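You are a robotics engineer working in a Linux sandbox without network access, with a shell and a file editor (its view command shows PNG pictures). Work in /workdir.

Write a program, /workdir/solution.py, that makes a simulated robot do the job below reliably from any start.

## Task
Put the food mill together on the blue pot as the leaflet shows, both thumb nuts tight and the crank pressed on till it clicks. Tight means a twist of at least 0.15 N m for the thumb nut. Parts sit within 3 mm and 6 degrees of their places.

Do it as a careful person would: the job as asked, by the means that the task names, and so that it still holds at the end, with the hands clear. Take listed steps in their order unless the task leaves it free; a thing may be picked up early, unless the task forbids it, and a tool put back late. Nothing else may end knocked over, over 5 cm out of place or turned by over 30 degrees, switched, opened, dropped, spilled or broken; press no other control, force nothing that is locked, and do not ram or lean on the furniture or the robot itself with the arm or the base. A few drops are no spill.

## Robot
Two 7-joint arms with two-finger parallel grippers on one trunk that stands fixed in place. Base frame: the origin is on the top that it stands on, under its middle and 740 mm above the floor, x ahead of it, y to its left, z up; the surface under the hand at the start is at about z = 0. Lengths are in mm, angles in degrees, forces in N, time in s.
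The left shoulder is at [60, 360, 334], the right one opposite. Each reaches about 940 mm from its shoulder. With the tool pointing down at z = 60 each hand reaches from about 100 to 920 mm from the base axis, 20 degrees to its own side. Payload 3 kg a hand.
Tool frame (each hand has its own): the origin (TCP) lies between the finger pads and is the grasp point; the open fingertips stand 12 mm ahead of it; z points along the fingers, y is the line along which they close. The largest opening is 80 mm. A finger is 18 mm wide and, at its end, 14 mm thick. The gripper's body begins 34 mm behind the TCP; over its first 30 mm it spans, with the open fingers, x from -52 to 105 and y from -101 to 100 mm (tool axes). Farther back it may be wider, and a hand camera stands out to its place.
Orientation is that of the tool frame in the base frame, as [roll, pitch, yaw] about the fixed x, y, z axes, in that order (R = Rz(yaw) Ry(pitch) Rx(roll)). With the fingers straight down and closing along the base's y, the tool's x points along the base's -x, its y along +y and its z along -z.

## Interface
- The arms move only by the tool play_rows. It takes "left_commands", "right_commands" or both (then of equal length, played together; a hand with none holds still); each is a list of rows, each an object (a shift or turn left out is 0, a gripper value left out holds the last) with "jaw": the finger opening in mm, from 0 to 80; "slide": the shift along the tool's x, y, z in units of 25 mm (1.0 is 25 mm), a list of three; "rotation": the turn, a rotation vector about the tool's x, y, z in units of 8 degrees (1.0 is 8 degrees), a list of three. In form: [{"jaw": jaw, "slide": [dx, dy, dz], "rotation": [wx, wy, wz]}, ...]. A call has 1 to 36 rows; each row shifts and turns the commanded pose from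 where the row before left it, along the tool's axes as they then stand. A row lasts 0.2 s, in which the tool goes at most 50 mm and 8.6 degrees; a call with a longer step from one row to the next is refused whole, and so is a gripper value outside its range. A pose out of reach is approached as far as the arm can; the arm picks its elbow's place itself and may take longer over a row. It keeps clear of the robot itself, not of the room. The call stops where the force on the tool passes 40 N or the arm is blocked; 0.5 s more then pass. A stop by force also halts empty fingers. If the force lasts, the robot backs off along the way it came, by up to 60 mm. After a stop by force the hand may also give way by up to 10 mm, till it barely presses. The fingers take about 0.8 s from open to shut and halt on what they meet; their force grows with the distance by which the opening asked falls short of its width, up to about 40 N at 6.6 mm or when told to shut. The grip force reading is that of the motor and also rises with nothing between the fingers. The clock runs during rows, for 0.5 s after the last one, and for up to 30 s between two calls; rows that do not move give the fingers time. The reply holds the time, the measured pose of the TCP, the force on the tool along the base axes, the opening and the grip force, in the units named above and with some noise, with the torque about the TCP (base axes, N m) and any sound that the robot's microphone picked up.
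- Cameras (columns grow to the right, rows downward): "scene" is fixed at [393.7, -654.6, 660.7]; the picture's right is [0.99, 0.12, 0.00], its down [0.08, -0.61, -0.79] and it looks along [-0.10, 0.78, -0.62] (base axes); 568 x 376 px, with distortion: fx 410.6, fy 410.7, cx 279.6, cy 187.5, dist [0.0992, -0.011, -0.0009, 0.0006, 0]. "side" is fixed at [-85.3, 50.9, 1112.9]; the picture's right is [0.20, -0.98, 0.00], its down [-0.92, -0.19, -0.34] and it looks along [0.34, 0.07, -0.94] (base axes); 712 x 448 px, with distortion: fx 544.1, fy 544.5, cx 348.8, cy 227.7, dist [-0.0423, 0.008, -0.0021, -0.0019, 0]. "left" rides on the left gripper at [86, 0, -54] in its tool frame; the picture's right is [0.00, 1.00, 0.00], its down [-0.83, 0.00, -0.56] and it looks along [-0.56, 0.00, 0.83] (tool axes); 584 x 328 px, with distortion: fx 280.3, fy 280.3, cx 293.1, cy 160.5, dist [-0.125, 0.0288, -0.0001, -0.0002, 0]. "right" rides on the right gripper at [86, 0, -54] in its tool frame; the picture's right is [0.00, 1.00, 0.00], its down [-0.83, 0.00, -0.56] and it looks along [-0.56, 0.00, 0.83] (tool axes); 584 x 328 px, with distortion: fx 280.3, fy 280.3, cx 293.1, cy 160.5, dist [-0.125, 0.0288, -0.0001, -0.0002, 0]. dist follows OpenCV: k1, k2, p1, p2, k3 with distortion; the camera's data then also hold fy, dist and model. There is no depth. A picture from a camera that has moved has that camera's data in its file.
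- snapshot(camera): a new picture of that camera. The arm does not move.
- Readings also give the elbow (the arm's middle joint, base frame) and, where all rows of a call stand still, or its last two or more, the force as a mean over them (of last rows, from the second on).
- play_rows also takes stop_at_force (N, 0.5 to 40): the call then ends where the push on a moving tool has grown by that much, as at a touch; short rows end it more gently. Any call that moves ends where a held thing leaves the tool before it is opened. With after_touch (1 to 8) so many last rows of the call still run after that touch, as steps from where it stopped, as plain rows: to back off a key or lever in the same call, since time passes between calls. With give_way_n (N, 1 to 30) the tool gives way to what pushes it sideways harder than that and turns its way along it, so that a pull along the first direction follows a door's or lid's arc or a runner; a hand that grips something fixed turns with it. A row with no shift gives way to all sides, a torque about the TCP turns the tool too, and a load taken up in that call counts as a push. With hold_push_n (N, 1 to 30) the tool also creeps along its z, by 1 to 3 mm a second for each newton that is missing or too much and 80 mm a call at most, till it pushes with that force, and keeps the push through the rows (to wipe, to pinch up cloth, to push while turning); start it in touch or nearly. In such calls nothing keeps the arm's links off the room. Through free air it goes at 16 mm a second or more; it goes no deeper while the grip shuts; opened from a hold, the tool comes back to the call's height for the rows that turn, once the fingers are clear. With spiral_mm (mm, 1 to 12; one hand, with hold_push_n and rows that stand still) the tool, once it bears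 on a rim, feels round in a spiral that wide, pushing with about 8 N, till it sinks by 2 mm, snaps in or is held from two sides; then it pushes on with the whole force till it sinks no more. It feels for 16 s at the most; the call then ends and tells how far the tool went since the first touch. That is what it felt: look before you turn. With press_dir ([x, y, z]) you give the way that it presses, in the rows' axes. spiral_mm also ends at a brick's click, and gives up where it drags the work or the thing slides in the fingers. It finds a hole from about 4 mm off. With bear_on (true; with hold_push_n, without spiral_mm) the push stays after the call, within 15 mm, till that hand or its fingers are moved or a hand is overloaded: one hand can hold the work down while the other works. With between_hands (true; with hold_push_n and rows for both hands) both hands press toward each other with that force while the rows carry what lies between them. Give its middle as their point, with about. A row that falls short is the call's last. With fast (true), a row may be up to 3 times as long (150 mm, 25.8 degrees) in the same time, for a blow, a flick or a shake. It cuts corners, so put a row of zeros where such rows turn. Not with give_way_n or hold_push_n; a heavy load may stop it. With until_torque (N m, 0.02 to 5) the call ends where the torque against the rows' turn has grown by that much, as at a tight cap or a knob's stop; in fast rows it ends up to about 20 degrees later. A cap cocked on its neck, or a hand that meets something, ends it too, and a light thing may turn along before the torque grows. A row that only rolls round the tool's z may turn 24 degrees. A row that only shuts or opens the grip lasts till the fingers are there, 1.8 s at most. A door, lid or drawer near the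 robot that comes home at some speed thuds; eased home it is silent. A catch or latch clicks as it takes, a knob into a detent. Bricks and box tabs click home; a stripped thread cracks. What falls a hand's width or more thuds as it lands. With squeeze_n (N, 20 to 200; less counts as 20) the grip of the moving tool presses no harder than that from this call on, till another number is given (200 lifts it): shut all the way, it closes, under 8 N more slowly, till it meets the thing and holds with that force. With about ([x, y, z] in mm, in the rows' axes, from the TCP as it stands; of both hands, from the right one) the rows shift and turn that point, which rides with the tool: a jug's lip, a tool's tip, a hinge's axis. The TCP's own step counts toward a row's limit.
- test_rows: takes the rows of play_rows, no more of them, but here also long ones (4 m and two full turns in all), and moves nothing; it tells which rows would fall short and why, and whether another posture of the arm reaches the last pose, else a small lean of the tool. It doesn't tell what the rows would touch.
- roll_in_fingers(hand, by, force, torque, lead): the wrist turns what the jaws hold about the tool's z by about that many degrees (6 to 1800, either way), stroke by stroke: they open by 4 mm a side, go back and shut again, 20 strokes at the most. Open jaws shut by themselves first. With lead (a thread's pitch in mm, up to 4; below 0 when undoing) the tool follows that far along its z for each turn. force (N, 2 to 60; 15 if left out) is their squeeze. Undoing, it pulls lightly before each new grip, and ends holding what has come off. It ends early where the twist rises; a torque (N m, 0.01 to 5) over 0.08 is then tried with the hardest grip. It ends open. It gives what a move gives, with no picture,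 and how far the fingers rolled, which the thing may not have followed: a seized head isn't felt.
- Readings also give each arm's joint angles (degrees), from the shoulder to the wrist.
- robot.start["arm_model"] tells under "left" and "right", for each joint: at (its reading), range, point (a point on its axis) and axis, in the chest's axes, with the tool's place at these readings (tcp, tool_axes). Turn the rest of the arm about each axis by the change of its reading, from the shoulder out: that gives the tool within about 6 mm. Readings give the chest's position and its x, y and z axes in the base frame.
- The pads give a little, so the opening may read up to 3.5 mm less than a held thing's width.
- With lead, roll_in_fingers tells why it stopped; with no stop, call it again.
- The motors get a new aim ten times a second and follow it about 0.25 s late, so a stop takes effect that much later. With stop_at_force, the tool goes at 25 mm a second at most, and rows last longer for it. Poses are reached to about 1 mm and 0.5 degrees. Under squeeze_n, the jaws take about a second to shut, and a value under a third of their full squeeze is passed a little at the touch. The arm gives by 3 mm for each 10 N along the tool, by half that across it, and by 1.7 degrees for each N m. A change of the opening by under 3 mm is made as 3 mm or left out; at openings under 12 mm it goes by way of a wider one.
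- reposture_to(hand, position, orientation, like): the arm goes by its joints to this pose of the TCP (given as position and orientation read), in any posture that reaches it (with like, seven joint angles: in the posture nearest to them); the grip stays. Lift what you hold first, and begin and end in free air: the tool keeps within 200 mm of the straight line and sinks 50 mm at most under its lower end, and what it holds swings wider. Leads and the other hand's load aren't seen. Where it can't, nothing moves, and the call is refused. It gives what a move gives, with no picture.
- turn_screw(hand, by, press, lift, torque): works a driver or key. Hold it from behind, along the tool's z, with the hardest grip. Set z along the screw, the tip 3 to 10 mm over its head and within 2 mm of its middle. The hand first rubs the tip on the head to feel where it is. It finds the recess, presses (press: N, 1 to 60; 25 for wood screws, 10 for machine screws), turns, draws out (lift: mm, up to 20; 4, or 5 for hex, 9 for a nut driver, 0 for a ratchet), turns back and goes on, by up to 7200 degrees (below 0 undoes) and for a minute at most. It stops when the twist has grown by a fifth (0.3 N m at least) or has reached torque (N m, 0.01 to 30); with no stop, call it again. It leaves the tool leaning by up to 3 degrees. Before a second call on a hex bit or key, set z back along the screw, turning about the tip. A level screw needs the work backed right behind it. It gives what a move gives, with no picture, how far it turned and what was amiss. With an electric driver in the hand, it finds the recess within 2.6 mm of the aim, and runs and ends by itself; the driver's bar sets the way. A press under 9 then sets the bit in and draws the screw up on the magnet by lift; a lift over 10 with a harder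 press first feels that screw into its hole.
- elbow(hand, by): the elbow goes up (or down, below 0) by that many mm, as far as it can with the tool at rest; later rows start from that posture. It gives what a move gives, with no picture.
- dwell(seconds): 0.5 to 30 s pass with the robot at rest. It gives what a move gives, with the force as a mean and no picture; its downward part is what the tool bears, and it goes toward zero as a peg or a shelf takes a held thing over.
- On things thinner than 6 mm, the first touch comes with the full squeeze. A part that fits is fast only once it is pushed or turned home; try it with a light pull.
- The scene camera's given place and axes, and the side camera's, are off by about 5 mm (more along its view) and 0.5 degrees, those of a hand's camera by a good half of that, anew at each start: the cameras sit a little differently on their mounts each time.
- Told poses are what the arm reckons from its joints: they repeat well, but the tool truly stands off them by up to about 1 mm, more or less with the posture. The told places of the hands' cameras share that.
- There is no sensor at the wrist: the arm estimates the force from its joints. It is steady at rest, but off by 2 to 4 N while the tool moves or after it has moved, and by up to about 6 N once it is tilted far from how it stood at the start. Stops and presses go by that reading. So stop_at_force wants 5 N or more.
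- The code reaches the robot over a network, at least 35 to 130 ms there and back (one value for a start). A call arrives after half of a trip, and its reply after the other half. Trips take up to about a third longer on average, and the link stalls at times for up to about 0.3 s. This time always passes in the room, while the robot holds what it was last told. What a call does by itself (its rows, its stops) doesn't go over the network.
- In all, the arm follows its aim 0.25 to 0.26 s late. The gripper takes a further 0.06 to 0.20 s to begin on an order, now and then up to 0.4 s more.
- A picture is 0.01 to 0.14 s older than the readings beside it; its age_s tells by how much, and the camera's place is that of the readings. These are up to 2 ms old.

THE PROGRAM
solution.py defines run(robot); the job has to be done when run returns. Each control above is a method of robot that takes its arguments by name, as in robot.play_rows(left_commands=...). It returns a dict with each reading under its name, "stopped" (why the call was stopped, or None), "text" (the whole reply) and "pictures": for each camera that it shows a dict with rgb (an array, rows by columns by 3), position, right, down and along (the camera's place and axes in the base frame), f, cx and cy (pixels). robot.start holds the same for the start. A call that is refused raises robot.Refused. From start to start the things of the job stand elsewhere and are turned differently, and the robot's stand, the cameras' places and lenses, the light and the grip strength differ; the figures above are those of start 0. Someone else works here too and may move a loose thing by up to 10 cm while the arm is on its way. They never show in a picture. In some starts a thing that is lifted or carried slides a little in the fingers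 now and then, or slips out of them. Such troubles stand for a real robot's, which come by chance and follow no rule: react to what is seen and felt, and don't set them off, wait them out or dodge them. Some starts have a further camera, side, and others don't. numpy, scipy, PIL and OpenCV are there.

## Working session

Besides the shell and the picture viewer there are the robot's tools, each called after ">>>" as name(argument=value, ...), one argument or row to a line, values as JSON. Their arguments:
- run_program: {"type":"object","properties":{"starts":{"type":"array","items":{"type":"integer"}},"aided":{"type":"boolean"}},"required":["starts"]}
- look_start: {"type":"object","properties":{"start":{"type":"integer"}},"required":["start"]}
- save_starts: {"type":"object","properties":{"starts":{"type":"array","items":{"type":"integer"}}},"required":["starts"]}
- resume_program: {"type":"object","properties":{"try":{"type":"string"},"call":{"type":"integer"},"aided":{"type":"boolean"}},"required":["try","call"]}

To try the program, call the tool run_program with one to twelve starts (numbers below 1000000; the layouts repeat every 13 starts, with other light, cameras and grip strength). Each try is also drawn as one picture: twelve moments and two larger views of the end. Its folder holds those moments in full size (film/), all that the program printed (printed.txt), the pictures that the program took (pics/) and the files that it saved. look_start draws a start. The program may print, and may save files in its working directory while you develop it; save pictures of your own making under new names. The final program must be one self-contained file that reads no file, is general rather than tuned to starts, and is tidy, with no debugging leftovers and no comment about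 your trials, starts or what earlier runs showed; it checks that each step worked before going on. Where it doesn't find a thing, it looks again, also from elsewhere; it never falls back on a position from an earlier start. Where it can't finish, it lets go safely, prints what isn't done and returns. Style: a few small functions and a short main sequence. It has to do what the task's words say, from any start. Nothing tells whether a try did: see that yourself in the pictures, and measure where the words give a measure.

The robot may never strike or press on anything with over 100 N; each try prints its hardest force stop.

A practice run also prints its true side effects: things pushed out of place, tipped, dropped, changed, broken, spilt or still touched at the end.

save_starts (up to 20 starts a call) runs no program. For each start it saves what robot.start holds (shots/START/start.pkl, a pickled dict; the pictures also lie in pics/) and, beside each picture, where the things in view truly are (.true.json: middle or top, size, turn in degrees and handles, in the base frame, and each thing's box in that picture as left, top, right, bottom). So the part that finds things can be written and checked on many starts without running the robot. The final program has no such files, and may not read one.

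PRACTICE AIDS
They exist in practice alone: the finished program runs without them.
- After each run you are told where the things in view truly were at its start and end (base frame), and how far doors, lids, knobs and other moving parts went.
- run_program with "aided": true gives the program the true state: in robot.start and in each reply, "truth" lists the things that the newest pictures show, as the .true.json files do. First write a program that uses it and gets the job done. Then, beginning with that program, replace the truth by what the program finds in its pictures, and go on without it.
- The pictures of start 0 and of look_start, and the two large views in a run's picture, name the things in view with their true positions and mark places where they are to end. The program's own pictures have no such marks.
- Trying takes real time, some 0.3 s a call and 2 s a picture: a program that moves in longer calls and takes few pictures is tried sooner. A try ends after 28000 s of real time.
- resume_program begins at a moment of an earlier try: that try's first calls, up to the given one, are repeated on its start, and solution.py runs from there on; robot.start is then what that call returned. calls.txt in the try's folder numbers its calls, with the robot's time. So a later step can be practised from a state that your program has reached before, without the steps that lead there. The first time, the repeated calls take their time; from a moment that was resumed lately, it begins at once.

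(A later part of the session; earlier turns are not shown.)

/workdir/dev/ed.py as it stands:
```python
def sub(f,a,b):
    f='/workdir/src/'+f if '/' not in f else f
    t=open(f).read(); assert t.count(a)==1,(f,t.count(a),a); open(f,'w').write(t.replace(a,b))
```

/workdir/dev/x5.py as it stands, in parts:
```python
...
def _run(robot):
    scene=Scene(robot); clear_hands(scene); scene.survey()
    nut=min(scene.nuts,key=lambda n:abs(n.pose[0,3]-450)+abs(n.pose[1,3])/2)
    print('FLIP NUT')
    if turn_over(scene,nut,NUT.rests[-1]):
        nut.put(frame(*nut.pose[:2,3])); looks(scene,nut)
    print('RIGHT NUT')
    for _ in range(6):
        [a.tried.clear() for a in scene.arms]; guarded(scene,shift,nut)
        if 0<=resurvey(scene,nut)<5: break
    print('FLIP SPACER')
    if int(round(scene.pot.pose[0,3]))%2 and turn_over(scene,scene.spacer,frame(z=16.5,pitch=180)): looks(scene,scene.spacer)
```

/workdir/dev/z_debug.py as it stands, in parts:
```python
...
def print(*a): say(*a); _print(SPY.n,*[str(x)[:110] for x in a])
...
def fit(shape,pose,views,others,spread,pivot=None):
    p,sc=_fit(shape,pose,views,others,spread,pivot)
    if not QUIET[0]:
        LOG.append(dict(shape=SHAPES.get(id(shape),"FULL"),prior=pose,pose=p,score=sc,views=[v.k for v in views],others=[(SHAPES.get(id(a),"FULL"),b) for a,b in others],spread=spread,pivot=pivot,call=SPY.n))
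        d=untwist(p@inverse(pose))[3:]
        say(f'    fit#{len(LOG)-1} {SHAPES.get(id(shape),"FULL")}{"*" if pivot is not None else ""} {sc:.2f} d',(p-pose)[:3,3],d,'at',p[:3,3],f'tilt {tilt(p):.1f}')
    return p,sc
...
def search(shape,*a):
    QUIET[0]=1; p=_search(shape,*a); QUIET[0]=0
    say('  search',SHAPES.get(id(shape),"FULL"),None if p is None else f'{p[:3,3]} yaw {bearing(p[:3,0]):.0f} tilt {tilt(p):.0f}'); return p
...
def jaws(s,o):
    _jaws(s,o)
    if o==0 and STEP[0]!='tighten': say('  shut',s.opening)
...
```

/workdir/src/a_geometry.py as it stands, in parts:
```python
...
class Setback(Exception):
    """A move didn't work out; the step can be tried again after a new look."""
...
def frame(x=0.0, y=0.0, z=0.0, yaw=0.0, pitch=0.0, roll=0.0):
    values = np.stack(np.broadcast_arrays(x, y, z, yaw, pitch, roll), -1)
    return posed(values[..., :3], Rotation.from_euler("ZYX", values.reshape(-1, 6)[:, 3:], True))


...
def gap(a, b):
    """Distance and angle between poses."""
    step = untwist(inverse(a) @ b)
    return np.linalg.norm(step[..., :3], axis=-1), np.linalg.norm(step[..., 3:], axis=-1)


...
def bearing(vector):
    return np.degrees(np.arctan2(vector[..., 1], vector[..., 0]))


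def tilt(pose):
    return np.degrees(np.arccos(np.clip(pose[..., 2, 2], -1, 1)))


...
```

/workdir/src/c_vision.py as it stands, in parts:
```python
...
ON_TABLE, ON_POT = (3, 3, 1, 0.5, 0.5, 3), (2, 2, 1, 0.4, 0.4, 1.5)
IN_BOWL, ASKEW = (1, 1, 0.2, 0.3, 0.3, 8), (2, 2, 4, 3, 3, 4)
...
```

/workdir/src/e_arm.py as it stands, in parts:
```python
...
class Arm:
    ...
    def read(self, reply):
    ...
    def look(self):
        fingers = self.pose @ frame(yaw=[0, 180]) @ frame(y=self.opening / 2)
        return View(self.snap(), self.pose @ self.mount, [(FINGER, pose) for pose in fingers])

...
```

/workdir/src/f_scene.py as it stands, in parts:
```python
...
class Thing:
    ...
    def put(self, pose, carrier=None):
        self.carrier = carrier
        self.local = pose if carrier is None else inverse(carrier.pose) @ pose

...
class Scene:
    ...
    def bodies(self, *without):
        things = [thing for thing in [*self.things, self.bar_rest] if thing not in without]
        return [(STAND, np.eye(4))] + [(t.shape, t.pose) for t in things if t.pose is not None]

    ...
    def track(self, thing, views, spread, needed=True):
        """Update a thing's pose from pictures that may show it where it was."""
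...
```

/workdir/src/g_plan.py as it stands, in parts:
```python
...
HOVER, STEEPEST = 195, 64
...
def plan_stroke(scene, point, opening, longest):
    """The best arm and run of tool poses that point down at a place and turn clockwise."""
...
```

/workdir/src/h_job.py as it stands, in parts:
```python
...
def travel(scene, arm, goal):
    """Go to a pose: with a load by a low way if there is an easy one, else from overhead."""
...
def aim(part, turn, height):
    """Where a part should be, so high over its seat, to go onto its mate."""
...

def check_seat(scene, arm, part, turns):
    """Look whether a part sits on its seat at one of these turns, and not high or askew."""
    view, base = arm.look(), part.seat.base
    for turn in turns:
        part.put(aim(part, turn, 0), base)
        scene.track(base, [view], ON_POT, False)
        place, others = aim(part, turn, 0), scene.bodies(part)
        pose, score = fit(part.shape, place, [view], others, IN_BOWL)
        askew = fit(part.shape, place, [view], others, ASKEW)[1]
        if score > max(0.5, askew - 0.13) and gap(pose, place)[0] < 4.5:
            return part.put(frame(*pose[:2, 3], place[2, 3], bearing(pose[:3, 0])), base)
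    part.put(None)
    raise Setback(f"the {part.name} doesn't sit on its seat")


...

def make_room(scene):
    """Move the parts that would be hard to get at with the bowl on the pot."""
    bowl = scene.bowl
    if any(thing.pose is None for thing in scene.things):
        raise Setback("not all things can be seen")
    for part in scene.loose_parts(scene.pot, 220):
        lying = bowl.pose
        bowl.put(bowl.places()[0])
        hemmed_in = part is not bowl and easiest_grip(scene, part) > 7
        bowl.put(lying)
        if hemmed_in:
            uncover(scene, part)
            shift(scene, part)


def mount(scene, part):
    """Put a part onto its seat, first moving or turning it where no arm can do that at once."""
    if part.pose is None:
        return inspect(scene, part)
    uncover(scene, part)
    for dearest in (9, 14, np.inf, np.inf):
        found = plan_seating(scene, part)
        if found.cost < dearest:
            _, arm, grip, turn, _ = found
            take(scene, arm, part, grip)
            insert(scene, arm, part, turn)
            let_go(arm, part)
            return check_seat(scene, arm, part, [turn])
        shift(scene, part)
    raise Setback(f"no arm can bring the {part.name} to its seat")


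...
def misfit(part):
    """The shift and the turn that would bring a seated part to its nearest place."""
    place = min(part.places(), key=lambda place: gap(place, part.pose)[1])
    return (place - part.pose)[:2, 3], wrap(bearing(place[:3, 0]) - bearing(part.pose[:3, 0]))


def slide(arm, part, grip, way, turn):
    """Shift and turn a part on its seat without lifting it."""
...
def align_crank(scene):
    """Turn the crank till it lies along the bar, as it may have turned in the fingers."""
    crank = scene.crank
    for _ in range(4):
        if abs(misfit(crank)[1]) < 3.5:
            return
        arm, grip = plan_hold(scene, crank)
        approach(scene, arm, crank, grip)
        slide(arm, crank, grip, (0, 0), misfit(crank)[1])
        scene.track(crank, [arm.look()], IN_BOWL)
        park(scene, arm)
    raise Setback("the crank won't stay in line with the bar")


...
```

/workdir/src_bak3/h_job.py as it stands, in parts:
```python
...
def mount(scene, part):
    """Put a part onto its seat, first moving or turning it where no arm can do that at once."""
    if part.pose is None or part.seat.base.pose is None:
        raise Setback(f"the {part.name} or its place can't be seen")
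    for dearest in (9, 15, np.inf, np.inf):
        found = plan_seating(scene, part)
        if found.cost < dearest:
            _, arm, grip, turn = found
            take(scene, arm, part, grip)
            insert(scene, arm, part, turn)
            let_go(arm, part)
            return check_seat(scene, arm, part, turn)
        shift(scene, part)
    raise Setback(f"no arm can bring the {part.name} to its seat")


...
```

View /workdir/v/m.png

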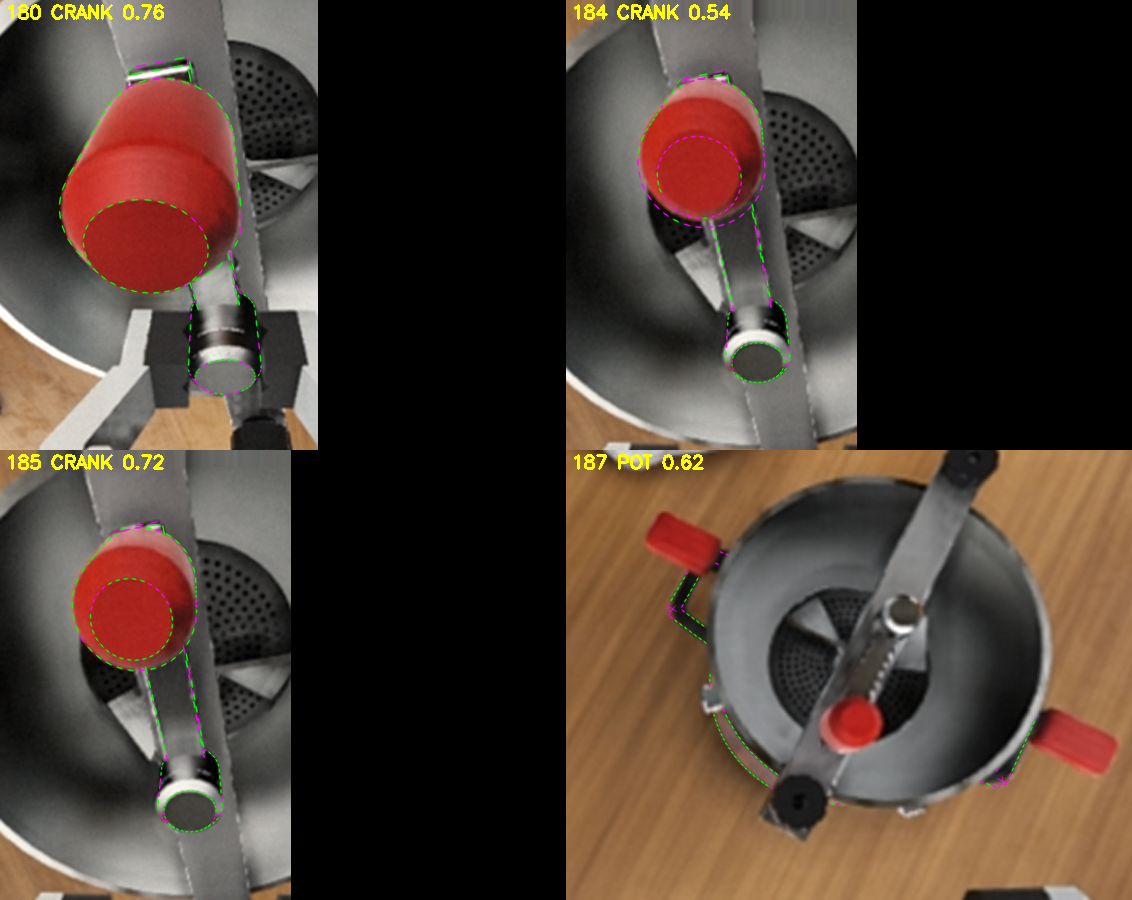

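```bash
cd /workdir && cat > dev/t62.py <<'E'
import glob,re,sys,numpy as np,collections
R=collections.defaultdict(list)
pat=re.compile(r'fit#(\d+) (\w+) ([-\d.]+) d \[(.*?)\] \[(.*?)\] at \[.*?\] tilt ([\d.]+)')
for f in sorted(glob.glob('runs/0[3-5][0-9]_*/log.txt')):
    if int(f[5:8])<38: continue
    L=open(f).read().split('\n')
    for i in range(2,len(L)-2):
        a,b=pat.search(L[i]),pat.search(L[i+1])
        if a and b and a[2]==b[2] and L[i].split(']')[0]==L[i+1].split(']')[0]:
            c=pat.search(L[i-1])
            if not c or c[2] not in('POT','BOWL','BARRED_BOWL','FULL') or c[2]==a[2]: continue
            d=np.array(b[4].split(),float)
            R[a[2]].append((f[5:-8],int(a[1]),float(a[3]),float(b[3]),d[2],float(b[6]),np.hypot(*d[:2]),"doesn't sit" in L[i+2]))
for k,v in R.items():
    ok=np.array([x[2:7] for x in v if not x[7]])
    print(k,len(ok),'level',ok[:,0].min(),np.median(ok[:,0]),'diff max',np.sort(ok[:,1]-ok[:,0])[-4:].round(2),'dz',np.sort(ok[:,2])[[0,1,-2,-1]],'tilt',np.sort(ok[:,3])[-4:])
    for x in v:
        if x[7] and 'start91' not in x[0]: print('    FAIL',x)
E
python dev/t62.py; grep -n "symmetry" src/b_shapes.py
```

```text
BOWL 68 level 0.53 0.62 diff max [0.02 0.02 0.03 0.03] dz [-0.9 -0.7  0.7  0.7] tilt [0.4 0.6 0.6 0.6]
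DISC 68 level 0.59 0.75 diff max [0.08 0.09 0.1  0.12] dz [-0.7 -0.4  5.3  5.3] tilt [3.5 4.4 4.4 5.2]
PADDLE 68 level 0.61 0.67 diff max [0.01 0.01 0.02 0.02] dz [-1.2 -1.1  0.6  0.9] tilt [0.8 0.9 1.  1. ]
SPACER 145 level 0.17 0.37 diff max [0.19 0.19 0.19 0.19] dz [-4.7 -4.7  6.6  8.1] tilt [4.  4.2 4.2 4.2]
    FAIL ('042_start39', 84, 0.35, 0.38, np.float64(-3.4), 1.6, np.float64(4.588027898781784), True)
    FAIL ('042_start39', 122, 0.17, 0.36, np.float64(-3.0), 3.6, np.float64(6.670832032063166), True)
    FAIL ('042_start39', 160, 0.3, 0.31, np.float64(2.6), 1.3, np.float64(3.7483329627982624), True)
    FAIL ('042_start39', 198, 0.29, 0.39, np.float64(5.3), 3.5, np.float64(6.407027391856539), True)
    FAIL ('042_start39', 236, 0.32, 0.35, np.float64(-2.3), 0.5, np.float64(2.08806130178211), True)
    FAIL ('042_start39', 274, 0.2, 0.29, np.float64(-4.6), 2.7, np.float64(2.1023796041628637), True)
    FAIL ('042_start39', 312, 0.37, 0.39, np.float64(6.0), 2.8, np.float64(5.315072906367324), True)
    FAIL ('042_start39', 350, 0.25, 0.31, np.float64(-4.2), 4.2, np.float64(2.823118842698621), True)
BAR 68 level 0.67 0.795 diff max [0.02 0.02 0.02 0.03] dz [-2.8 -0.7  2.5  2.8] tilt [1.1 1.1 4.1 4.3]
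NUT 212 level 0.26 0.63 diff max [0.32 0.32 0.32 0.32] dz [-11.1 -11.1   1.5   2. ] tilt [3.3 3.3 3.3 3.5]
    FAIL ('046_start69', 146, 0.45, 0.66, np.float64(-12.1), 0.7, np.float64(0.5), True)
    FAIL ('046_start69', 184, 0.32, 0.6, np.float64(-10.7), 1.7, np.float64(1.2206555615733703), True)
    FAIL ('046_start69', 222, 0.34, 0.57, np.float64(-9.4), 1.3, np.float64(1.140175425099138), True)
    FAIL ('046_start69', 260, 0.35, 0.56, np.float64(-9.3), 2.5, np.float64(1.0295630140987), True)
    FAIL ('046_start69', 298, 0.3, 0.59, np.float64(-10.1), 1.8, np.float64(1.0295630140987), True)
    FAIL ('046_start69', 336, 0.3, 0.57, np.float64(-10.3), 0.7, np.float64(0.6708203932499369), True)
    FAIL ('046_start69', 374, 0.34, 0.56, np.float64(-9.9), 3.3, np.float64(1.6031219541881399), True)
    FAIL ('046_start69', 412, 0.26, 0.57, np.float64(-11.0), 1.7, np.float64(0.447213595499958), True)
CRANK 72 level 0.28 0.68 diff max [0.07 0.07 0.08 0.08] dz [-2.7 -1.6  2.3  3.5] tilt [ 3.6  3.7  9.1 11.7]
    FAIL ('042_start39', 485, 0.23, 0.6, np.float64(-18.0), 0.4, np.float64(1.16619037896906), True)
    FAIL ('048_start78', 237, 0.44, 0.63, np.float64(1.9), 2.1, np.float64(1.772004514666935), True)
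    FAIL ('050_start90', 184, 0.54, 0.72, np.float64(-0.9), 2.1, np.float64(1.8439088914585775), True)
68:    same after 1 / `symmetry` of a turn, and rests on the table at the (pitch, roll)
72:    def __init__(self, solids, colour="any", painted=1, symmetry=360, rests=((0, 0),)):
73:        self.solids, self.colour, self.symmetry = solids, colour, symmetry
111:            "blue", symmetry=2)
117:             "red", painted=2, symmetry=2)
124:               "grey", 4, symmetry=3, rests=((0, 0), (12, -110)))
128:             *around(2, rod(3.9, 8, 8.05, x=98))], symmetry=2)
136:               box(7, 68.3, -5.2, 5.2, 0.3, 5)], "red", symmetry=1,
139:                 box(-210, 210, -93, 96, 0, 2)], "grey", symmetry=1)
```

```bash
cd /workdir && cat src/b_shapes.py; cat src/e_arm.py
```

```text
# ---------------------------------------------------------------- shapes

def skin(grid):
    """The quads between neighbouring points of a grid."""
    corners = grid[:-1, :-1], grid[1:, :-1], grid[1:, 1:], grid[:-1, 1:]
    return np.stack(corners, 2).reshape(-1, 4, 3)


def lathe(*profile, x=0.0, y=0.0):
    """A round solid from its outline: (radius, height) points, anticlockwise."""
    r, z = np.array(profile + profile[:1], float).T
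    turn = np.linspace(0, 2 * np.pi, 73 if r.max() > 40 else 33)[:, None]
    return skin(np.stack([x + r * np.cos(turn), y + r * np.sin(turn), z + 0 * turn], -1))


def rod(radius, low, high, x=0.0, y=0.0):
    return lathe((0, low), (radius, low), (radius, high), (0, high), x=x, y=y)


def tube(start, end, radius):
    way = np.subtract(end, start)
    lying = frame(*start, bearing(way), np.degrees(np.arccos(unit(way)[2])))
    return apply(lying, rod(radius, 0, np.linalg.norm(way)))


def slab(top, under):
    """A solid from its top face, anticlockwise, and the way to its under face."""
    top = np.array(top, float)
    walls = skin(np.stack([top + under, top], 1)[[0, 1, 2, 3, 0]])
    return np.concatenate([walls, [top, (top + under)[::-1]]])


def box(x0, x1, y0, y1, z0, z1):
    return slab([(x0, y0, z1), (x1, y0, z1), (x1, y1, z1), (x0, y1, z1)], (0, 0, z0 - z1))


def around(count, *solids):
    """The solids, repeated evenly round the z axis."""
    return [apply(frame(yaw=360 * i / count), s) for i in range(count) for s in solids]


def thinned(points, spacing):
    return points[np.unique(points // spacing, axis=0, return_index=True)[1]]


def scatter(solid, spacing):
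    """Points spread over the faces of a solid."""
    points = []
    for a, b, c, d in solid:
        counts = np.linalg.norm([b - a, d - a], axis=1) * 1.5 // spacing + 2
        s, t = np.mgrid[0:1:counts[0] * 1j, 0:1:counts[1] * 1j].reshape(2, -1, 1)
        points.append((a + s * (b - a)) * (1 - t) + (d + s * (c - d)) * t)
    return thinned(np.concatenate(points), spacing)


def sample(clouds):
    """About 90 points, the same number from each cloud."""
    chance = np.random.default_rng(0)
    return np.concatenate([chance.choice(cloud, 90 // len(clouds)) for cloud in clouds])


class Shape:
    """A rigid body: faces, the edges that a camera may see, and points on its surface.

    The first `painted` solids have the colour that gives the body away. It looks the
    same after 1 / `symmetry` of a turn, and rests on the table at the (pitch, roll)
    pairs in `rests`, the upright one first.
    """

    def __init__(self, solids, colour="any", painted=1, symmetry=360, rests=((0, 0),)):
        self.solids, self.colour, self.symmetry = solids, colour, symmetry
        faces = np.concatenate(solids)
        normals = unit(np.cross(faces[:, 2] - faces[:, 0], faces[:, 3] - faces[:, 1]))
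        real = np.linalg.norm(normals, axis=1) > 0.5
        self.faces, self.normals = faces[real], normals[real]
        clouds = [scatter(solid, 4) for solid in solids]
        self.points = np.concatenate(clouds)
        self.samples, self.painted = sample(clouds), sample(clouds[:painted])
        turned = [frame(pitch=pitch, roll=roll) for pitch, roll in rests]
        self.rests = [raised(t, -apply(t, faces)[..., 2].min()) for t in turned]
        self.trace_edges()

    def trace_edges(self):
        """Cut the edges into short pieces, each with the normals of its two faces."""
        starts, ends = self.faces.reshape(-1, 3), np.roll(self.faces, -1, 1).reshape(-1, 3)
        twin = cKDTree(np.c_[starts, ends]).query(np.c_[ends, starts])[1]
        counts = np.ceil(np.linalg.norm(ends - starts, axis=1) / 4 - 1e-6).astype(int)
        counts[twin <= np.arange(len(twin))] = 0
        edge = np.repeat(np.arange(len(counts)), counts)
        self.pieces = (ends - starts)[edge] / counts[edge, None]
        order = np.arange(len(edge)) - (np.cumsum(counts) - counts)[edge]
        self.middles = starts[edge] + self.pieces * (order[:, None] + 0.5)
        self.sides = self.normals[edge // 4], self.normals[twin[edge] // 4]
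        self.sharp = (self.sides[0] * self.sides[1]).sum(1) < 0.75


def finger(gap):
    """The pad, tip and shank of the finger that stands `gap` mm from the hand's middle."""
    shank = [(9.7, 21.7, -30), (9.7, 30.8, -30), (9.7, 14.8, -5.52), (9.7, 8, -5.52)]
    solids = (box(-8.6, 8.6, 0, 9.34, -5.5, 9.7), box(-8.6, 8.6, 9.36, 14.4, -5.5, 9.7),
              slab(shank, (-19.4, 0, 0)))
    return [solid + (0, gap, 0) for solid in solids]


BEAD = [(80.9 + 2.3 * np.cos(a), 87.7 + 2.3 * np.sin(a)) for a in np.radians(range(-54, 235, 36))]
POT = Shape([lathe((0, 0), (77, 0), (80.6, 1.6), (82.2, 5.5), *BEAD, (78.8, 5.7), (0, 5.7)),
             *around(2, tube((-21.6, 109.8, 69), (21.6, 109.8, 69), 3.8),
                     *(tube((26 * s, 77, 66), (21.6 * s, 109.8, 69), 3.8) for s in (1, -1)))],
            "blue", symmetry=2)
BOWL = Shape([*around(2, box(-9.5, 9.5, 95, 132.5, 58, 69)),
              lathe((43, 0), (53, 0), (53, 4), (86, 73), (88.4, 73), (88.4, 75), (84.1, 75),
                    (48.8, 3), (43, 3)),
              *around(2, box(87, 110.3, -11.5, 11.5, 71, 75), rod(2.9, 75, 95, x=98)),
              *around(4, apply(frame(yaw=45), box(68, 94.2, -7.1, 7.1, 30, 34)))],
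             "red", painted=2, symmetry=2)
DISC = Shape([lathe((3.1, 0), (48.4, 0), (48.4, 3), (8.6, 3), (8.6, 19), (4.5, 19), (3.1, 17))],
             "grey")
PADDLE = Shape([lathe((0, 5), (2.5, 5), (2.5, 16), (7, 16), (7, 50.5), (3.75, 50.5),
                      (3.75, 92.5), (2.5, 92.5), (2.5, 104.5), (0, 104.5)),
                *around(3, slab([(10.8, -1.8, 2), (45.6, -6.4, 2), (41.3, 22.4, 20),
                                 (11.2, 4.2, 20)], (0, 1.7, -2)))],
               "grey", 4, symmetry=3, rests=((0, 0), (12, -110)))
SPACER = Shape([lathe((4.15, 0), (8.75, 0), (8.75, 16.5), (5.2, 16.5), (4.15, 15))], "grey",
               rests=((0, 0), (90, 0)))
BAR = Shape([box(-112, 112, -12, 12, 0, 8), rod(4.8, 8, 8.05),
             *around(2, rod(3.9, 8, 8.05, x=98))], symmetry=2)
BAR.rests.append(frame(z=14))
BARRED_BOWL = Shape([*BOWL.solids, *(solid + (0, 0, 75) for solid in BAR.solids)])
BAR_REST = Shape([box(-65, 65, -8, 8, 0, 6), *around(2, box(40, 50, -30, 30, 0, 14))])
NUT = Shape([lathe((3.6, 0), (7.7, 0), (7.7, 5), (12.7, 5), (12.7, 16), (3.6, 16))], "dark",
            rests=((0, 0), (90, 0), (45, 0), (180, 0)))
CRANK = Shape([lathe((0, 5), (7, 5), (11.1, 13), (11.1, 34), (7, 39), (0, 39), x=58.3),
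               lathe((3.85, 0), (8.7, 0), (8.7, 17), (7, 19.3), (0, 19.3), (0, 2)),
               box(7, 68.3, -5.2, 5.2, 0.3, 5)], "red", symmetry=1,
              rests=((0, 0), (-2, 91), (-2, -91), (-19, 180)))
LEAFLET = Shape([slab([(-210, -96, 5), (210, -96, 5), (210, 56, 265), (-210, 56, 265)], (0, 1, -1)),
                 box(-210, 210, -93, 96, 0, 2)], "grey", symmetry=1)
FINGER, OPEN_JAWS = Shape(finger(0)), Shape(around(2, *finger(40)))
STAND = Shape([rod(52, 0, 55), box(-100, 58, -30, 30, 55, 115), rod(20, 115, 700),
               *(solid + (60, y, 0) for y in (-360, 360) for solid in (
                   lathe((0, 0), (78, 0), (64, 140), (64, 400), (0, 400)),
                   box(-155, -10, -96, 96, 0, 20), box(-155, -10, -70, 70, 20, 100)))])


# ---------------------------------------------------------------- arms

def balls(x0, x1, y0, y1, z0, z1, radius):
    """Balls (x, y, z, radius) that fill a box, with dents of under 2 mm between them."""
    spans = np.array([(x0, x1), (y0, y1), (z0, z1)]) + (radius, -radius)
    counts = np.ceil(np.diff(spans)[:, 0] / np.sqrt(15 * radius)).astype(int) + 1
    axes = [np.linspace(*span, count) for span, count in zip(spans, counts)]
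    return np.stack(np.meshgrid(*axes, radius), -1).reshape(-1, 4)


FINGER_BALLS = np.vstack([balls(-9, 9, 0, 15, -6, 12, 5), balls(-10, 10, 8, 28, -34, -6, 8)])
HAND_BALLS = np.vstack([
    balls(-20, 20, -103, 103, -48, -34, 7), balls(-22, 22, -104, 104, -98, -38, 22),
    balls(-28, 28, -103, 103, -120, -64, 28), balls(-53, -25, -17, 17, -82, -44, 10),
    balls(76, 110, -14, 14, -82, -48, 10), balls(20, 84, -10, 10, -96, -68, 10),
    balls(-20, 20, -94, 94, -152, -112, 20), balls(-50, 50, -50, 50, -133, -101, 16),
    balls(-52, 52, -52, 52, -260, -100, 52)])


def keep_out(side):
    """Points round an arm's foot and round the other, stowed arm, which it isn't let near."""
    foot = lathe((0, 0), (100, 0), (100, 110), (72, 150), (72, 400), (0, 400))
    bulge = lathe((0, -152), (50, -132), (72, -80), (72, 80), (50, 132), (0, 152))
    other = foot, apply(frame(z=334, yaw=-26 * side, pitch=90), bulge), rod(72, 400, 720)
    solids = [foot + (60, 360 * side, 0), *(solid + (60, -360 * side, 0) for solid in other)]
    return cKDTree(np.vstack([scatter(solid, 10) for solid in solids]))


class Arm:
    """One arm: its readings, its kinematics and its camera."""

    def __init__(self, robot, name):
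        self.robot, self.name, self.side = robot, name, 1 if name == "left" else -1
        self.load, self.held, self.clicked, self.tried = None, None, False, []
        self.read(robot.start)
        model, chest = robot.start["arm_model"][name], robot.start["chest position"]
        self.zero, self.limits = np.array(model["at"]), np.array(model["range"])
        self.pivots, self.axes = np.add(model["point"], chest), unit(np.array(model["axis"]))
        self.tool = frame(*np.add(model["tcp"], chest))
        self.tool[:3, :3] = np.transpose(model["tool_axes"])
        self.foot = self.pivots[0] * (1, 1, 0)
        self.home, self.keep_out = self.station(60, 560, 0), keep_out(self.side)
        self.mount = frame(86, 0, -54, pitch=-34.2) @ frame(yaw=90)

    def read(self, reply):
        roll, pitch, yaw = reply[self.name + "_orientation"]
        self.pose = frame(*reply[self.name + "_position"], yaw, pitch, roll)
        self.joints = np.array(reply[self.name + "_joint angles"])
        self.opening = reply[self.name + "_opening"]
        self.torque = reply[self.name + "_ft_torque"][2]
        self.clicked |= "snap" in str(reply.get("heard"))
        if self.load and (self.opening < 0.8 or "left the tool" in str(reply["stopped"])):
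            dropped, self.load = self.load, None
            dropped.put(None)
            raise Setback(f"the {dropped.name} slipped out of the fingers")

    # -- moving

    def rows(self, poses):
        steps = untwist(inverse(np.array([self.pose, *poses[:-1]])) @ poses)
        return [{"slide": (s[:3] / 25).tolist(), "rotation": (s[3:] / 8).tolist()} for s in steps]

    def play(self, rows, **options):
        """Play the rows; returns why they were stopped, if they were."""
        reply = self.robot.play_rows(**{self.name + "_commands": rows}, **options)
        self.read(reply)
        return reply["stopped"]

    def follow(self, poses, exactly=True):
        for first in range(0, len(poses), 24):
            lead = line(self.pose, poses[first], 45, 8.5)
            stopped = self.play(self.rows([*lead, *poses[first + 1:first + 24]]))
            if stopped:
                raise Setback(f"the {self.name} arm was stopped: {stopped}")
        if exactly:
            self.confirm(poses[-1])

    def confirm(self, goal, allowed=7):
        if np.greater(gap(self.pose, goal), (allowed, 3)).any():
            raise Setback(f"the {self.name} arm fell short")

    def move(self, goal, step=20):
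        self.follow(line(self.pose, goal, step))

    def settle(self, goal):
        """Move, then take out what friction leaves of the error."""
        for _ in range(3):
            self.move(goal, 10)
            if np.hypot(*(goal - self.pose)[:2, 3]) < 0.3:
                break

    def feel(self, goal, step=2, force=6):
        """Move slowly toward the goal; returns whether a touch ended the move."""
        poses = line(self.pose, goal, step)
        for first in range(0, len(poses), 36):
            if self.play(self.rows(poses[first:first + 36]), stop_at_force=force):
                return True
        self.confirm(goal, 3.5)
        return False

    def jaws(self, opening):
        if opening > 0:
            self.load = None
        self.play([{"jaw": min(opening, 80)}] * 2)

    def reposture(self, goal, joints):
        angles = Rotation.from_matrix(goal[:3, :3]).as_euler("xyz", True)
        self.read(self.robot.reposture_to(hand=self.name, position=goal[:3, 3].tolist(),
                                          orientation=angles.tolist(), like=joints.tolist()))
        self.confirm(goal)

    def swing(self, goal):
        """Go by the joints from one overhead pose to that near the goal, with the elbow up."""
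        count = int(abs(self.polar(goal) - self.polar(self.pose))[0] / 70) + 1
        for tool, joints in zip(*self.overhead(self.sweep(self.pose, goal, count))):
            self.reposture(tool, joints)

    def stow(self):
        """Go from overhead to the side, with the shoulder's bulge turned from the work."""
        self.swing(self.home)
        self.reposture(self.home, np.array([-130, 0, 70, 110, 0, 70, 0]))

    @property
    def stowed(self):
        return gap(self.pose, self.home)[0] < 10

    # -- seeing

    def snap(self):
        return self.robot.snapshot(camera=self.name)["pictures"][self.name]

    def look(self):
        fingers = self.pose @ frame(yaw=[0, 180]) @ frame(y=self.opening / 2)
        return View(self.snap(), self.pose @ self.mount, [(FINGER, pose) for pose in fingers])

    def calibrate(self, pictures):
        """Find the camera's true mount from the open fingers, which stay put in its pictures."""
        blend = dict(pictures[0], rgb=np.mean([picture["rgb"] for picture in pictures], 0))
        seen, score = fit(OPEN_JAWS, np.eye(4), [View(blend, self.mount)], [],
                          (2, 2, 3.5, 0.2, 0.2, 0.2), self.mount)
        if score > 0.45:
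            self.mount = inverse(seen) @ self.mount

    # -- kinematics

    def station(self, outward, distance, lean, spin=0):
        """A tool pose high over the table, at a bearing to the arm's own side."""
        values = np.broadcast_arrays(outward * self.side, distance, 380, spin * self.side, lean, 0)
        return self.unpolar(np.stack(values, -1))

    def polar(self, tool):
        """Bearing, distance and height from the arm's foot; the tool's spin, lean and roll."""
        offset = tool[..., :3, 3] - self.foot
        angles = Rotation.from_matrix((tool @ DOWN)[..., :3, :3]).as_euler("ZYX", True)
        spin = wrap(angles[..., 0] - bearing(offset) + 45 * self.side) - 45 * self.side
        return np.stack([bearing(offset), np.hypot(*offset.T[:2]), offset[..., 2], spin,
                         *angles.T[1:]], -1)

    def unpolar(self, values):
        toward, distance, height, spin, lean, roll = np.moveaxis(values, -1, 0)
        return (frame(*self.foot, toward) @ frame(distance, 0, height, spin, lean, roll)) @ DOWN

    def sweep(self, start, end, count=None):
        """Poses that swing round the arm's foot from start (left out) to end."""
        a, b = self.polar(start), self.polar(end)
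        if count is None:
            span = abs(b - a)
            way = np.linalg.norm([np.radians(span[0]) * max(a[1], b[1]), *span[1:3]])
            count = int(max(way / 35, np.linalg.norm([span[0] + span[3], *span[4:]]) / 7)) + 1
        return self.unpolar(np.linspace(a, b, count + 1)[1:])

    def overhead(self, tools):
        """Poses above everything on the table, near the tool poses, and their joint angles."""
        outward, spin = (self.polar(tools) * self.side).T[[0, 3]]
        outward, spin = np.clip(outward, -65, 70), np.clip(spin, -195, 105)
        joints = np.stack(np.broadcast_arrays(-outward, -19, 0, 132, 0, 67, spin), -1)
        return self.station(outward, 450, 0, spin), joints

    def climb(self):
        """Legs that lead overhead when nothing is known about the way."""
        back = raised(self.pose, 40) if self.load else backed(self.pose, 40)
        high = raised(back, np.clip(380 - back[2, 3], 0, 200))
        above = self.overhead(high)[0]
        return line(self.pose, back, 10), line(back, high, 30), self.sweep(high, above)

    def chain(self, joints):
        """The tool's pose, and the joints' points and axes, for rows of joint angles."""
        link, pivots, axes = np.eye(4), [], []
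        for pivot, axis, angle in zip(self.pivots, self.axes, (joints - self.zero).T):
            turn = twist(angle[:, None] * np.r_[0, 0, 0, axis])
            turn[:, :3, 3] = pivot - turn[:, :3, :3] @ pivot
            link = link @ turn
            pivots.append(link[:, :3] @ np.r_[pivot, 1])
            axes.append(link[:, :3, :3] @ axis)
        return link @ self.tool, np.stack(pivots, 1), np.stack(axes, 1)

    def solve(self, joints, goals):
        """The joint angles that the arm comes to on small steps to the goals, one for each row."""
        for _ in range(2):
            tools, pivots, axes = self.chain(joints)
            error = np.c_[(goals - tools)[:, :3, 3] / 300,
                          np.radians(untwist(goals @ inverse(tools))[:, 3:])]
            effect = np.dstack([np.cross(axes, tools[:, None, :3, 3] - pivots) / 300, axes])
            damped = effect.swapaxes(1, 2) @ effect + 1e-3 * np.eye(6)
            step = (effect @ np.linalg.solve(damped, error[..., None]))[..., 0]
            joints = joints + np.degrees(step).clip(-25, 25)
        return joints

    def hand_balls(self, opening):
        finger = FINGER_BALLS + (0, opening / 2, 0, 0)
        return np.vstack([HAND_BALLS, finger, finger * (1, -1, 1, 1)])

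    def posture(self, joints, goals, margin=1):
        """For each row of joint angles: its strain (infinite if the goal is missed), and
        the centres of balls that stand for the forearm and wrist."""
        tools, pivots, axes = self.chain(joints)
        spare = np.minimum(joints - self.limits[:, 0], self.limits[:, 1] - joints)
        spare[:, 3] = np.minimum(spare[:, 3], joints[:, 3] - 35)
        good = (gap(tools, goals)[0] < 3) & (spare.min(1) > 3 * margin - 1)
        forearm = np.linspace(pivots[:, 3], pivots[:, 4], 6, axis=1)
        post, other = (np.linalg.norm(forearm[..., :2] - upright, axis=2).min(1)
                       for upright in ((0, 0), self.foot[:2] * (1, -1)))
        wrist = pivots[:, 4:5] + axes[:, 5:6] * np.array([[-75], [75]])
        outward = unit((pivots[:, 4] - self.foot) * (1, 1, 0))
        splay = np.cross(outward, pivots[:, 3] - self.foot)[:, 2]
        strain = ((ramp(spare, 30, 0) ** 2).sum(1) + ramp(abs(splay), 120, 220) ** 2
                  + (ramp(post, 190, 110) + ramp(other, 280, 200)) / 2
                  + ramp(abs(joints[:, 4]), 50, 100) * ramp(joints[:, 5], 30, 10))
        return np.where(good, strain, np.inf), np.hstack([forearm, wrist])
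```

```bash
cd /workdir && cp -r src src_bak8 && cat > /tmp/e.py <<'E'
exec(open('dev/ed.py').read())
f='src/h_job.py'
s=open(f).read()
a=s.index('def check_seat'); b=s.index('def make_room')
s=s[:a]+'''def check_seat(scene, arm, part, turn, swings=(0,)):
    """Look whether a part sits on its seat, swung by one of these angles, not high or askew."""
    view, base = arm.look(), part.seat.base
    part.put(aim(part, turn, 0), base)
    scene.track(base, [view], ON_POT, False)
    places, others = aim(part, turn, 0) @ frame(yaw=swings), scene.bodies(part)
    fits = [fit(part.shape, place, [view], others, IN_BOWL) for place in places]
    best = np.argmax([score for _, score in fits])
    place, askew = places[best], fit(part.shape, places[best], [view], others, ASKEW)
    for pose, score in fits[best], askew:
        if score > max(0.5, askew[1] - 0.13) and gap(pose, place)[0] < 4.5 and tilt(pose) < 3.5:
            return part.put(frame(*pose[:2, 3], place[2, 3], bearing(pose[:3, 0])), base)
    part.put(None)
    raise Setback(f"the {part.name} doesn't sit on its seat")


def inspect(scene, part):
    """Look from above whether a part that isn't on the table has got onto its seat."""
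    arm, (tool,) = plan_stroke(scene, np.r_[part.places()[0][:2, 3], HOVER + 35], 80, 1)
    arm.jaws(80)
    travel(scene, arm, tool)
    step = 20 if part in (scene.paddle, scene.crank) else 180
    check_seat(scene, arm, part, 0, np.arange(0, 360 / part.shape.symmetry, step))


'''+s[b:]
open(f,'w').write(s)
sub(f,"return check_seat(scene, arm, part, [turn])","return check_seat(scene, arm, part, turn)")
sub(f,"""    for _ in range(4):
        if abs(misfit(crank)[1]) < 3.5:""","""    for _ in range(6):
        if abs(misfit(crank)[1]) < 3.5:""")
sub(f,"slide(arm, crank, grip, (0, 0), misfit(crank)[1])","slide(arm, crank, grip, (0, 0), np.clip(misfit(crank)[1], -30, 30))")
E
python /tmp/e.py; cat src/a_geometry.py; cat src/d_search.py; cat dev/mkres.py; ls runs/050_start91; grep -n STEP runs/050_start91/log.txt
```

```text
"""Assembles the food mill on the blue pot, as the leaflet shows.

Every part has a small 3-D model. The hand cameras find the parts by fitting
these models to their pictures, a planner picks an arm and a grip that reach both
the part and its place, and each step is checked by touch and by sight.
Lengths are in mm, angles in degrees, poses are 4 x 4 matrices in the base frame.
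"""
import contextlib
import itertools
from collections import namedtuple

import cv2
import numpy as np
from scipy import ndimage
from scipy.spatial import cKDTree
from scipy.spatial.transform import Rotation


class Setback(Exception):
    """A move didn't work out; the step can be tried again after a new look."""


class Rethink(Setback):
    """A close look has changed what is known; the step can be planned anew at once."""


# ---------------------------------------------------------------- poses

DOWN = np.diag([-1.0, 1.0, -1.0, 1.0])


def posed(shifts, rotations):
    poses = np.tile(np.eye(4), (*shifts.shape[:-1], 1, 1))
    poses[..., :3, :3] = rotations.as_matrix().reshape(*shifts.shape, 3)
    poses[..., :3, 3] = shifts
    return poses


def frame(x=0.0, y=0.0, z=0.0, yaw=0.0, pitch=0.0, roll=0.0):
    values = np.stack(np.broadcast_arrays(x, y, z, yaw, pitch, roll), -1)
    return posed(values[..., :3], Rotation.from_euler("ZYX", values.reshape(-1, 6)[:, 3:], True))


def twist(vectors):
    """Poses from shifts and rotation vectors, six numbers each."""
    return posed(vectors[..., :3], Rotation.from_rotvec(vectors.reshape(-1, 6)[:, 3:], True))


def untwist(poses):
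    turns = Rotation.from_matrix(poses.reshape(-1, 4, 4)[:, :3, :3]).as_rotvec(True)
    return np.concatenate([poses[..., :3, 3], turns.reshape(*poses.shape[:-2], 3)], -1)


def inverse(pose):
    return np.linalg.inv(pose)


def apply(pose, points):
    return points @ pose[..., :3, :3].swapaxes(-1, -2) + pose[..., None, :3, 3]


def unit(vectors):
    return vectors / (np.linalg.norm(vectors, axis=-1, keepdims=True) + 1e-12)


def raised(poses, height):
    return frame(z=height) @ poses


def backed(tools, distance):
    return tools @ frame(z=np.negative(distance))


def gap(a, b):
    """Distance and angle between poses."""
    step = untwist(inverse(a) @ b)
    return np.linalg.norm(step[..., :3], axis=-1), np.linalg.norm(step[..., 3:], axis=-1)


def ramp(values, low, high):
    return np.clip((values - low) / (high - low), 0, 1)


def wrap(angle):
    return (angle + 180) % 360 - 180


def bearing(vector):
    return np.degrees(np.arctan2(vector[..., 1], vector[..., 0]))


def tilt(pose):
    return np.degrees(np.arccos(np.clip(pose[..., 2, 2], -1, 1)))


def levelled(pose, rests):
    """The pose as it would be on the nearest of the rests."""
    rest = min(rests, key=lambda rest: np.linalg.norm((rest - pose)[2] * (20, 20, 20, 1)))
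    return frame(*pose[:2, 3], 0, bearing(pose[:3, :3] @ rest[0, :3])) @ rest


def line(start, end, step, turn=7.0):
    """Poses from start (left out) to end, at most step mm and turn degrees apart."""
    count = int(max(np.divide(gap(start, end), (step, turn)))) + 1
    return start @ twist(np.linspace(0, untwist(inverse(start) @ end), count + 1)[1:])


# ---------------------------------------------------------------- searching the table

CELL, LEVEL, CORNER, CELLS = 4.0, 8.0, np.array([-200.0, -1000.0]), (340, 500)


def colours(view):
    """How far each pixel has a colour, judged against the wooden top; "any" is all but wood."""
    tones = np.log(view.rgb.clip(0) + 8)
    wooden = (-np.diff(tones) > (0.08, 0.15)).all(-1) & (view.valid > 0)
    tones -= np.median(tones[wooden], 0) if wooden.mean() > 0.03 else np.log([180, 143, 96])
    light, cold, red = tones.mean(-1), tones[..., 2] - tones[..., 0], tones[..., 0] - tones[..., 1]
    pale, blue, dark = ramp(cold, 0.2, 0.45), ramp(cold, 0.85, 1.2), ramp(-light, 0.3, 0.7)
    return {"any": np.max([pale, ramp(-light, 0.55, 1.0), ramp(abs(red), 0.25, 0.45)], 0),
            "blue": blue, "red": ramp(red, 0.4, 0.7), "dark": dark * pale,
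            "grey": pale * (1 - blue) * (1 - dark)}


def uncovered(view, bodies):
    """The pixels that none of the bodies cover."""
    mask = view.valid.copy()
    for shape, pose in [*bodies, *view.in_front]:
        faces = apply(pose, shape.faces)
        ahead = (apply(inverse(view.pose), faces)[..., 2] > 20).all(1)
        for face in view.project(faces[ahead]).round().astype(np.int32):
            cv2.fillConvexPoly(mask, face, 0)
    return cv2.erode(mask, np.ones((7, 7), np.uint8))


def cells_to_pixels(view, height):
    plane = [[0, CELL, CORNER[0]], [CELL, 0, CORNER[1]], [0, 0, height], [0, 0, 1]]
    return LENS @ inverse(view.pose)[:3] @ plane


def evidence(views, colour, bodies, table, top):
    """For each cell over the table: how much it shows as not wood, and in the colour."""
    sums = np.zeros((int(top / LEVEL + 1.5), *CELLS, 3), np.float32)
    for view in views:
        cues = colours(view)
        backed = cv2.warpPerspective(table.astype(np.uint8), cells_to_pixels(view, 0), CANVAS)
        image = np.dstack([cues["any"], cues[colour], backed]).astype(np.float32)
        image *= (backed * uncovered(view, bodies))[..., None]
        for level, layer in enumerate(sums):
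            layer += cv2.warpPerspective(image, cells_to_pixels(view, level * LEVEL), CELLS[::-1],
                                         flags=cv2.INTER_LINEAR | cv2.WARP_INVERSE_MAP)
    return (sums[..., :2] + (0.1, 0)) / (sums[..., 2:] + 0.3)


def table_top(views):
    """The cells of the wooden top."""
    wood = (evidence(views, "any", [], np.ones(CELLS), 0)[0, ..., 0] < 0.2).astype(np.uint8)
    patches = ndimage.label(cv2.morphologyEx(wood, cv2.MORPH_OPEN, np.ones((7, 7))))[0]
    largest = np.bincount(patches[patches > 0], minlength=2).argmax()
    hull = cv2.convexHull(np.argwhere(patches.T == largest).astype(np.int32))
    return cv2.fillConvexPoly(np.zeros(CELLS, np.uint8), hull, 1) > 0


def probes(shape, rest):
    """Points of a resting shape, points of its colour, and points of bare table round it."""
    ground = np.mgrid[-240:240:4, -240:240:4, 0:1].reshape(3, -1).T
    shadow = cKDTree(apply(rest, shape.points) * (1, 1, 0))
    bare = sample([ground[abs(shadow.query(ground, distance_upper_bound=20)[0] - 12) < 4]])
    groups = apply(rest, shape.samples), apply(rest, shape.painted), bare
    return [group[group[:, 2] < 140] for group in groups]


def cells_of(points):
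    cells = ((points[..., :2] - CORNER) / CELL).round().astype(int)
    return tuple(np.moveaxis(np.clip(cells, 0, np.subtract(CELLS, 1)), -1, 0))


def guesses(shape, views, bodies, table):
    """Places of a shape on the table with their ratings by colour, the likeliest first."""
    groups = [probes(shape, rest) for rest in shape.rests]
    cubes = evidence(views, shape.colour, bodies, table, np.vstack(sum(groups, []))[:, 2].max())
    free = table & (ndimage.maximum_filter(cubes[..., 0].max(0), 7) > 0.4)
    for other, pose in bodies:
        points = apply(pose, other.points)
        free[cells_of(points[points[:, 2] < 30])] = False
    cells, strides = np.argwhere(free), np.array([CELLS[1], 1, np.prod(CELLS)])
    origins, solid, coloured = cells @ strides[:2], cubes[..., 0] ** 2, cubes[..., 1].copy()
    ratings, poses = [], []
    for rest, group in zip(shape.rests, groups):
        span = 360 // shape.symmetry if abs(rest[2, 2]) > 0.999 else 360
        for turn in frame(yaw=np.arange(0, span, 6)):
            steps = [(apply(turn, g) / (CELL, CELL, LEVEL)).round() @ strides for g in group]
            body, painted, bare = (
                cube.take(origins + step.astype(int)[:, None], mode="clip").mean(0)
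                for cube, step in zip((solid, coloured, solid), steps))
            best = np.argsort(bare - body - painted / 2)[:200]
            ratings.append((body + painted / 2 - bare)[best] - 0.1 * (tilt(rest) > 1))
            poses.append(frame(*(CORNER + CELL * cells[best]).T) @ turn @ rest)
    ratings, poses = np.concatenate(ratings), np.concatenate(poses)
    while len(ratings):
        best = poses[ratings.argmax()]
        yield ratings.max(), best
        distances, angles = gap(best, poses)
        near = (distances < 20) & (np.linalg.norm((poses - best)[:, 2, :3], axis=1) < 0.1)
        other = ~near | (angles > 20)
        ratings, poses = (ratings - 0.08 * near)[other], poses[other]


def best_views(shape, pose, views, bodies):
    """The nearest views that show the middle of a shape."""
    middle = apply(pose, shape.points).mean(0, keepdims=True)
    clear = [v for v in views if v.shows(middle) & ~v.hidden(middle, bodies + v.in_front)]
    return sorted(clear, key=lambda view: np.linalg.norm(view.pose[:3, 3] - middle))[:4]


def search(shape, views, bodies, table, last):
    """Where a shape lies, on the table or propped on a known body; None if it isn't seen."""
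    vacant = last is not None and all(np.hypot(*(last - pose)[:2, 3]) > 15
                                      for other, pose in bodies if other is shape)
    found, hints = [], [(0.7, levelled(last, shape.rests))] if vacant else []
    for rating, pose in [*hints, *itertools.islice(guesses(shape, views, bodies, table), 12)]:
        pose, score = fit(shape, pose, best_views(shape, pose, views, bodies), bodies, ON_TABLE)
        found.append((rating, score, levelled(pose, shape.rests)))
        if len(found) >= 4 and max(item[1] for item in found) > 0.7:
            break
    if not found:
        return None
    rating, score, pose = max(found, key=lambda item: item[0] / 2 + item[1])
    free, views = pose, best_views(shape, pose, views, bodies)
    for _ in range(3 * (score < 0.62)):
        middle = frame(*apply(free, shape.points).mean(0))
        free, free_score = fit(shape, free, views, bodies, (4, 4, 4, 15, 15, 8), middle)
        if free_score > score + 0.07:
            pose, score = free, free_score - 0.07
    if rating / 2 + score < 0.75 or score < 0.45:
        return None
    alike = pose @ frame(yaw=np.arange(0, 360, 360 / shape.symmetry))
    return alike[0 if last is None else gap(alike, last)[1].argmin()]
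import sys,pickle,zlib,base64
d=open(f'/workdir/runs/{sys.argv[1]}/scene_{sys.argv[2]}.pkl','rb').read()
open('/workdir/dev/res.py','w').write(f"import zlib,base64\nRESUME=pickle.loads(zlib.decompress(base64.b64decode({base64.b64encode(zlib.compress(d))!r})))\n")
calls.txt
film
film.png
log.pkl
log.txt
pics
printed.txt
scene_0.pkl
scene_128.pkl
scene_156.pkl
scene_185.pkl
scene_216.pkl
scene_245.pkl
scene_497.pkl
scene_55.pkl
scene_580.pkl
scene_76.pkl
scene_790.pkl
scene_837.pkl
scene_860.pkl
solution.py
1:[0 0s] STEP 1 make_room []
14:[55 74s] STEP 2 mount bowl [('bowl', 364.0, 452.0, 48.0, 78.0), (' pot', 183.0, 148.0, 45.0, -98.0)]
39:[76 145s] STEP 3 mount sieve disc [('bowl', 183.0, 148.0, 108.0, 82.0), (' pot', 183.0, 148.0, 45.0, -98.0)]
75:[128 274s] STEP 4 mount paddle [('bowl', 183.0, 148.0, 108.0, 82.0), (' pot', 183.0, 148.0, 45.0, -98.0)]
102:[156 336s] STEP 5 mount spacer [('bowl', 183.0, 148.0, 108.0, 82.0), (' pot', 183.0, 148.0, 45.0, -98.0)]
130:[185 399s] STEP 6 mount cross bar [('bowl', 183.0, 148.0, 108.0, 82.0), (' pot', 183.0, 148.0, 45.0, -98.0)]
157:[216 462s] STEP 7 mount thumb nut [('bowl', 183.0, 148.0, 108.0, 82.0), (' pot', 183.0, 148.0, 45.0, -98.0)]
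183:[245 531s] STEP 8 tighten thumb nut [('bowl', 183.0, 149.0, 108.0, 82.0), (' pot', 183.0, 148.0, 45.0, -98.0)]
215:[497 989s] STEP 9 mount thumb nut [('bowl', 181.0, 149.0, 108.0, 79.0), (' pot', 183.0, 148.0, 45.0, -98.0)]
251:[580 1181s] STEP 10 tighten thumb nut [('bowl', 181.0, 148.0, 108.0, 79.0), (' pot', 183.0, 148.0, 45.0, -98.0)]
269:[790 1593s] STEP 11 survey [('bowl', 185.0, 147.0, 108.0, 76.0), (' pot', 183.0, 147.0, 45.0, -98.0)]
275:[837 1662s] STEP 12 centre_bowl 0 [('bowl', 185.0, 147.0, 108.0, 76.0), (' pot', 183.0, 147.0, 45.0, -98.0)]
290:[860 1728s] STEP 13 mount crank [('bowl', 183.0, 147.0, 108.0, 83.0), (' pot', 183.0, 147.0, 45.0, -98.0)]
```

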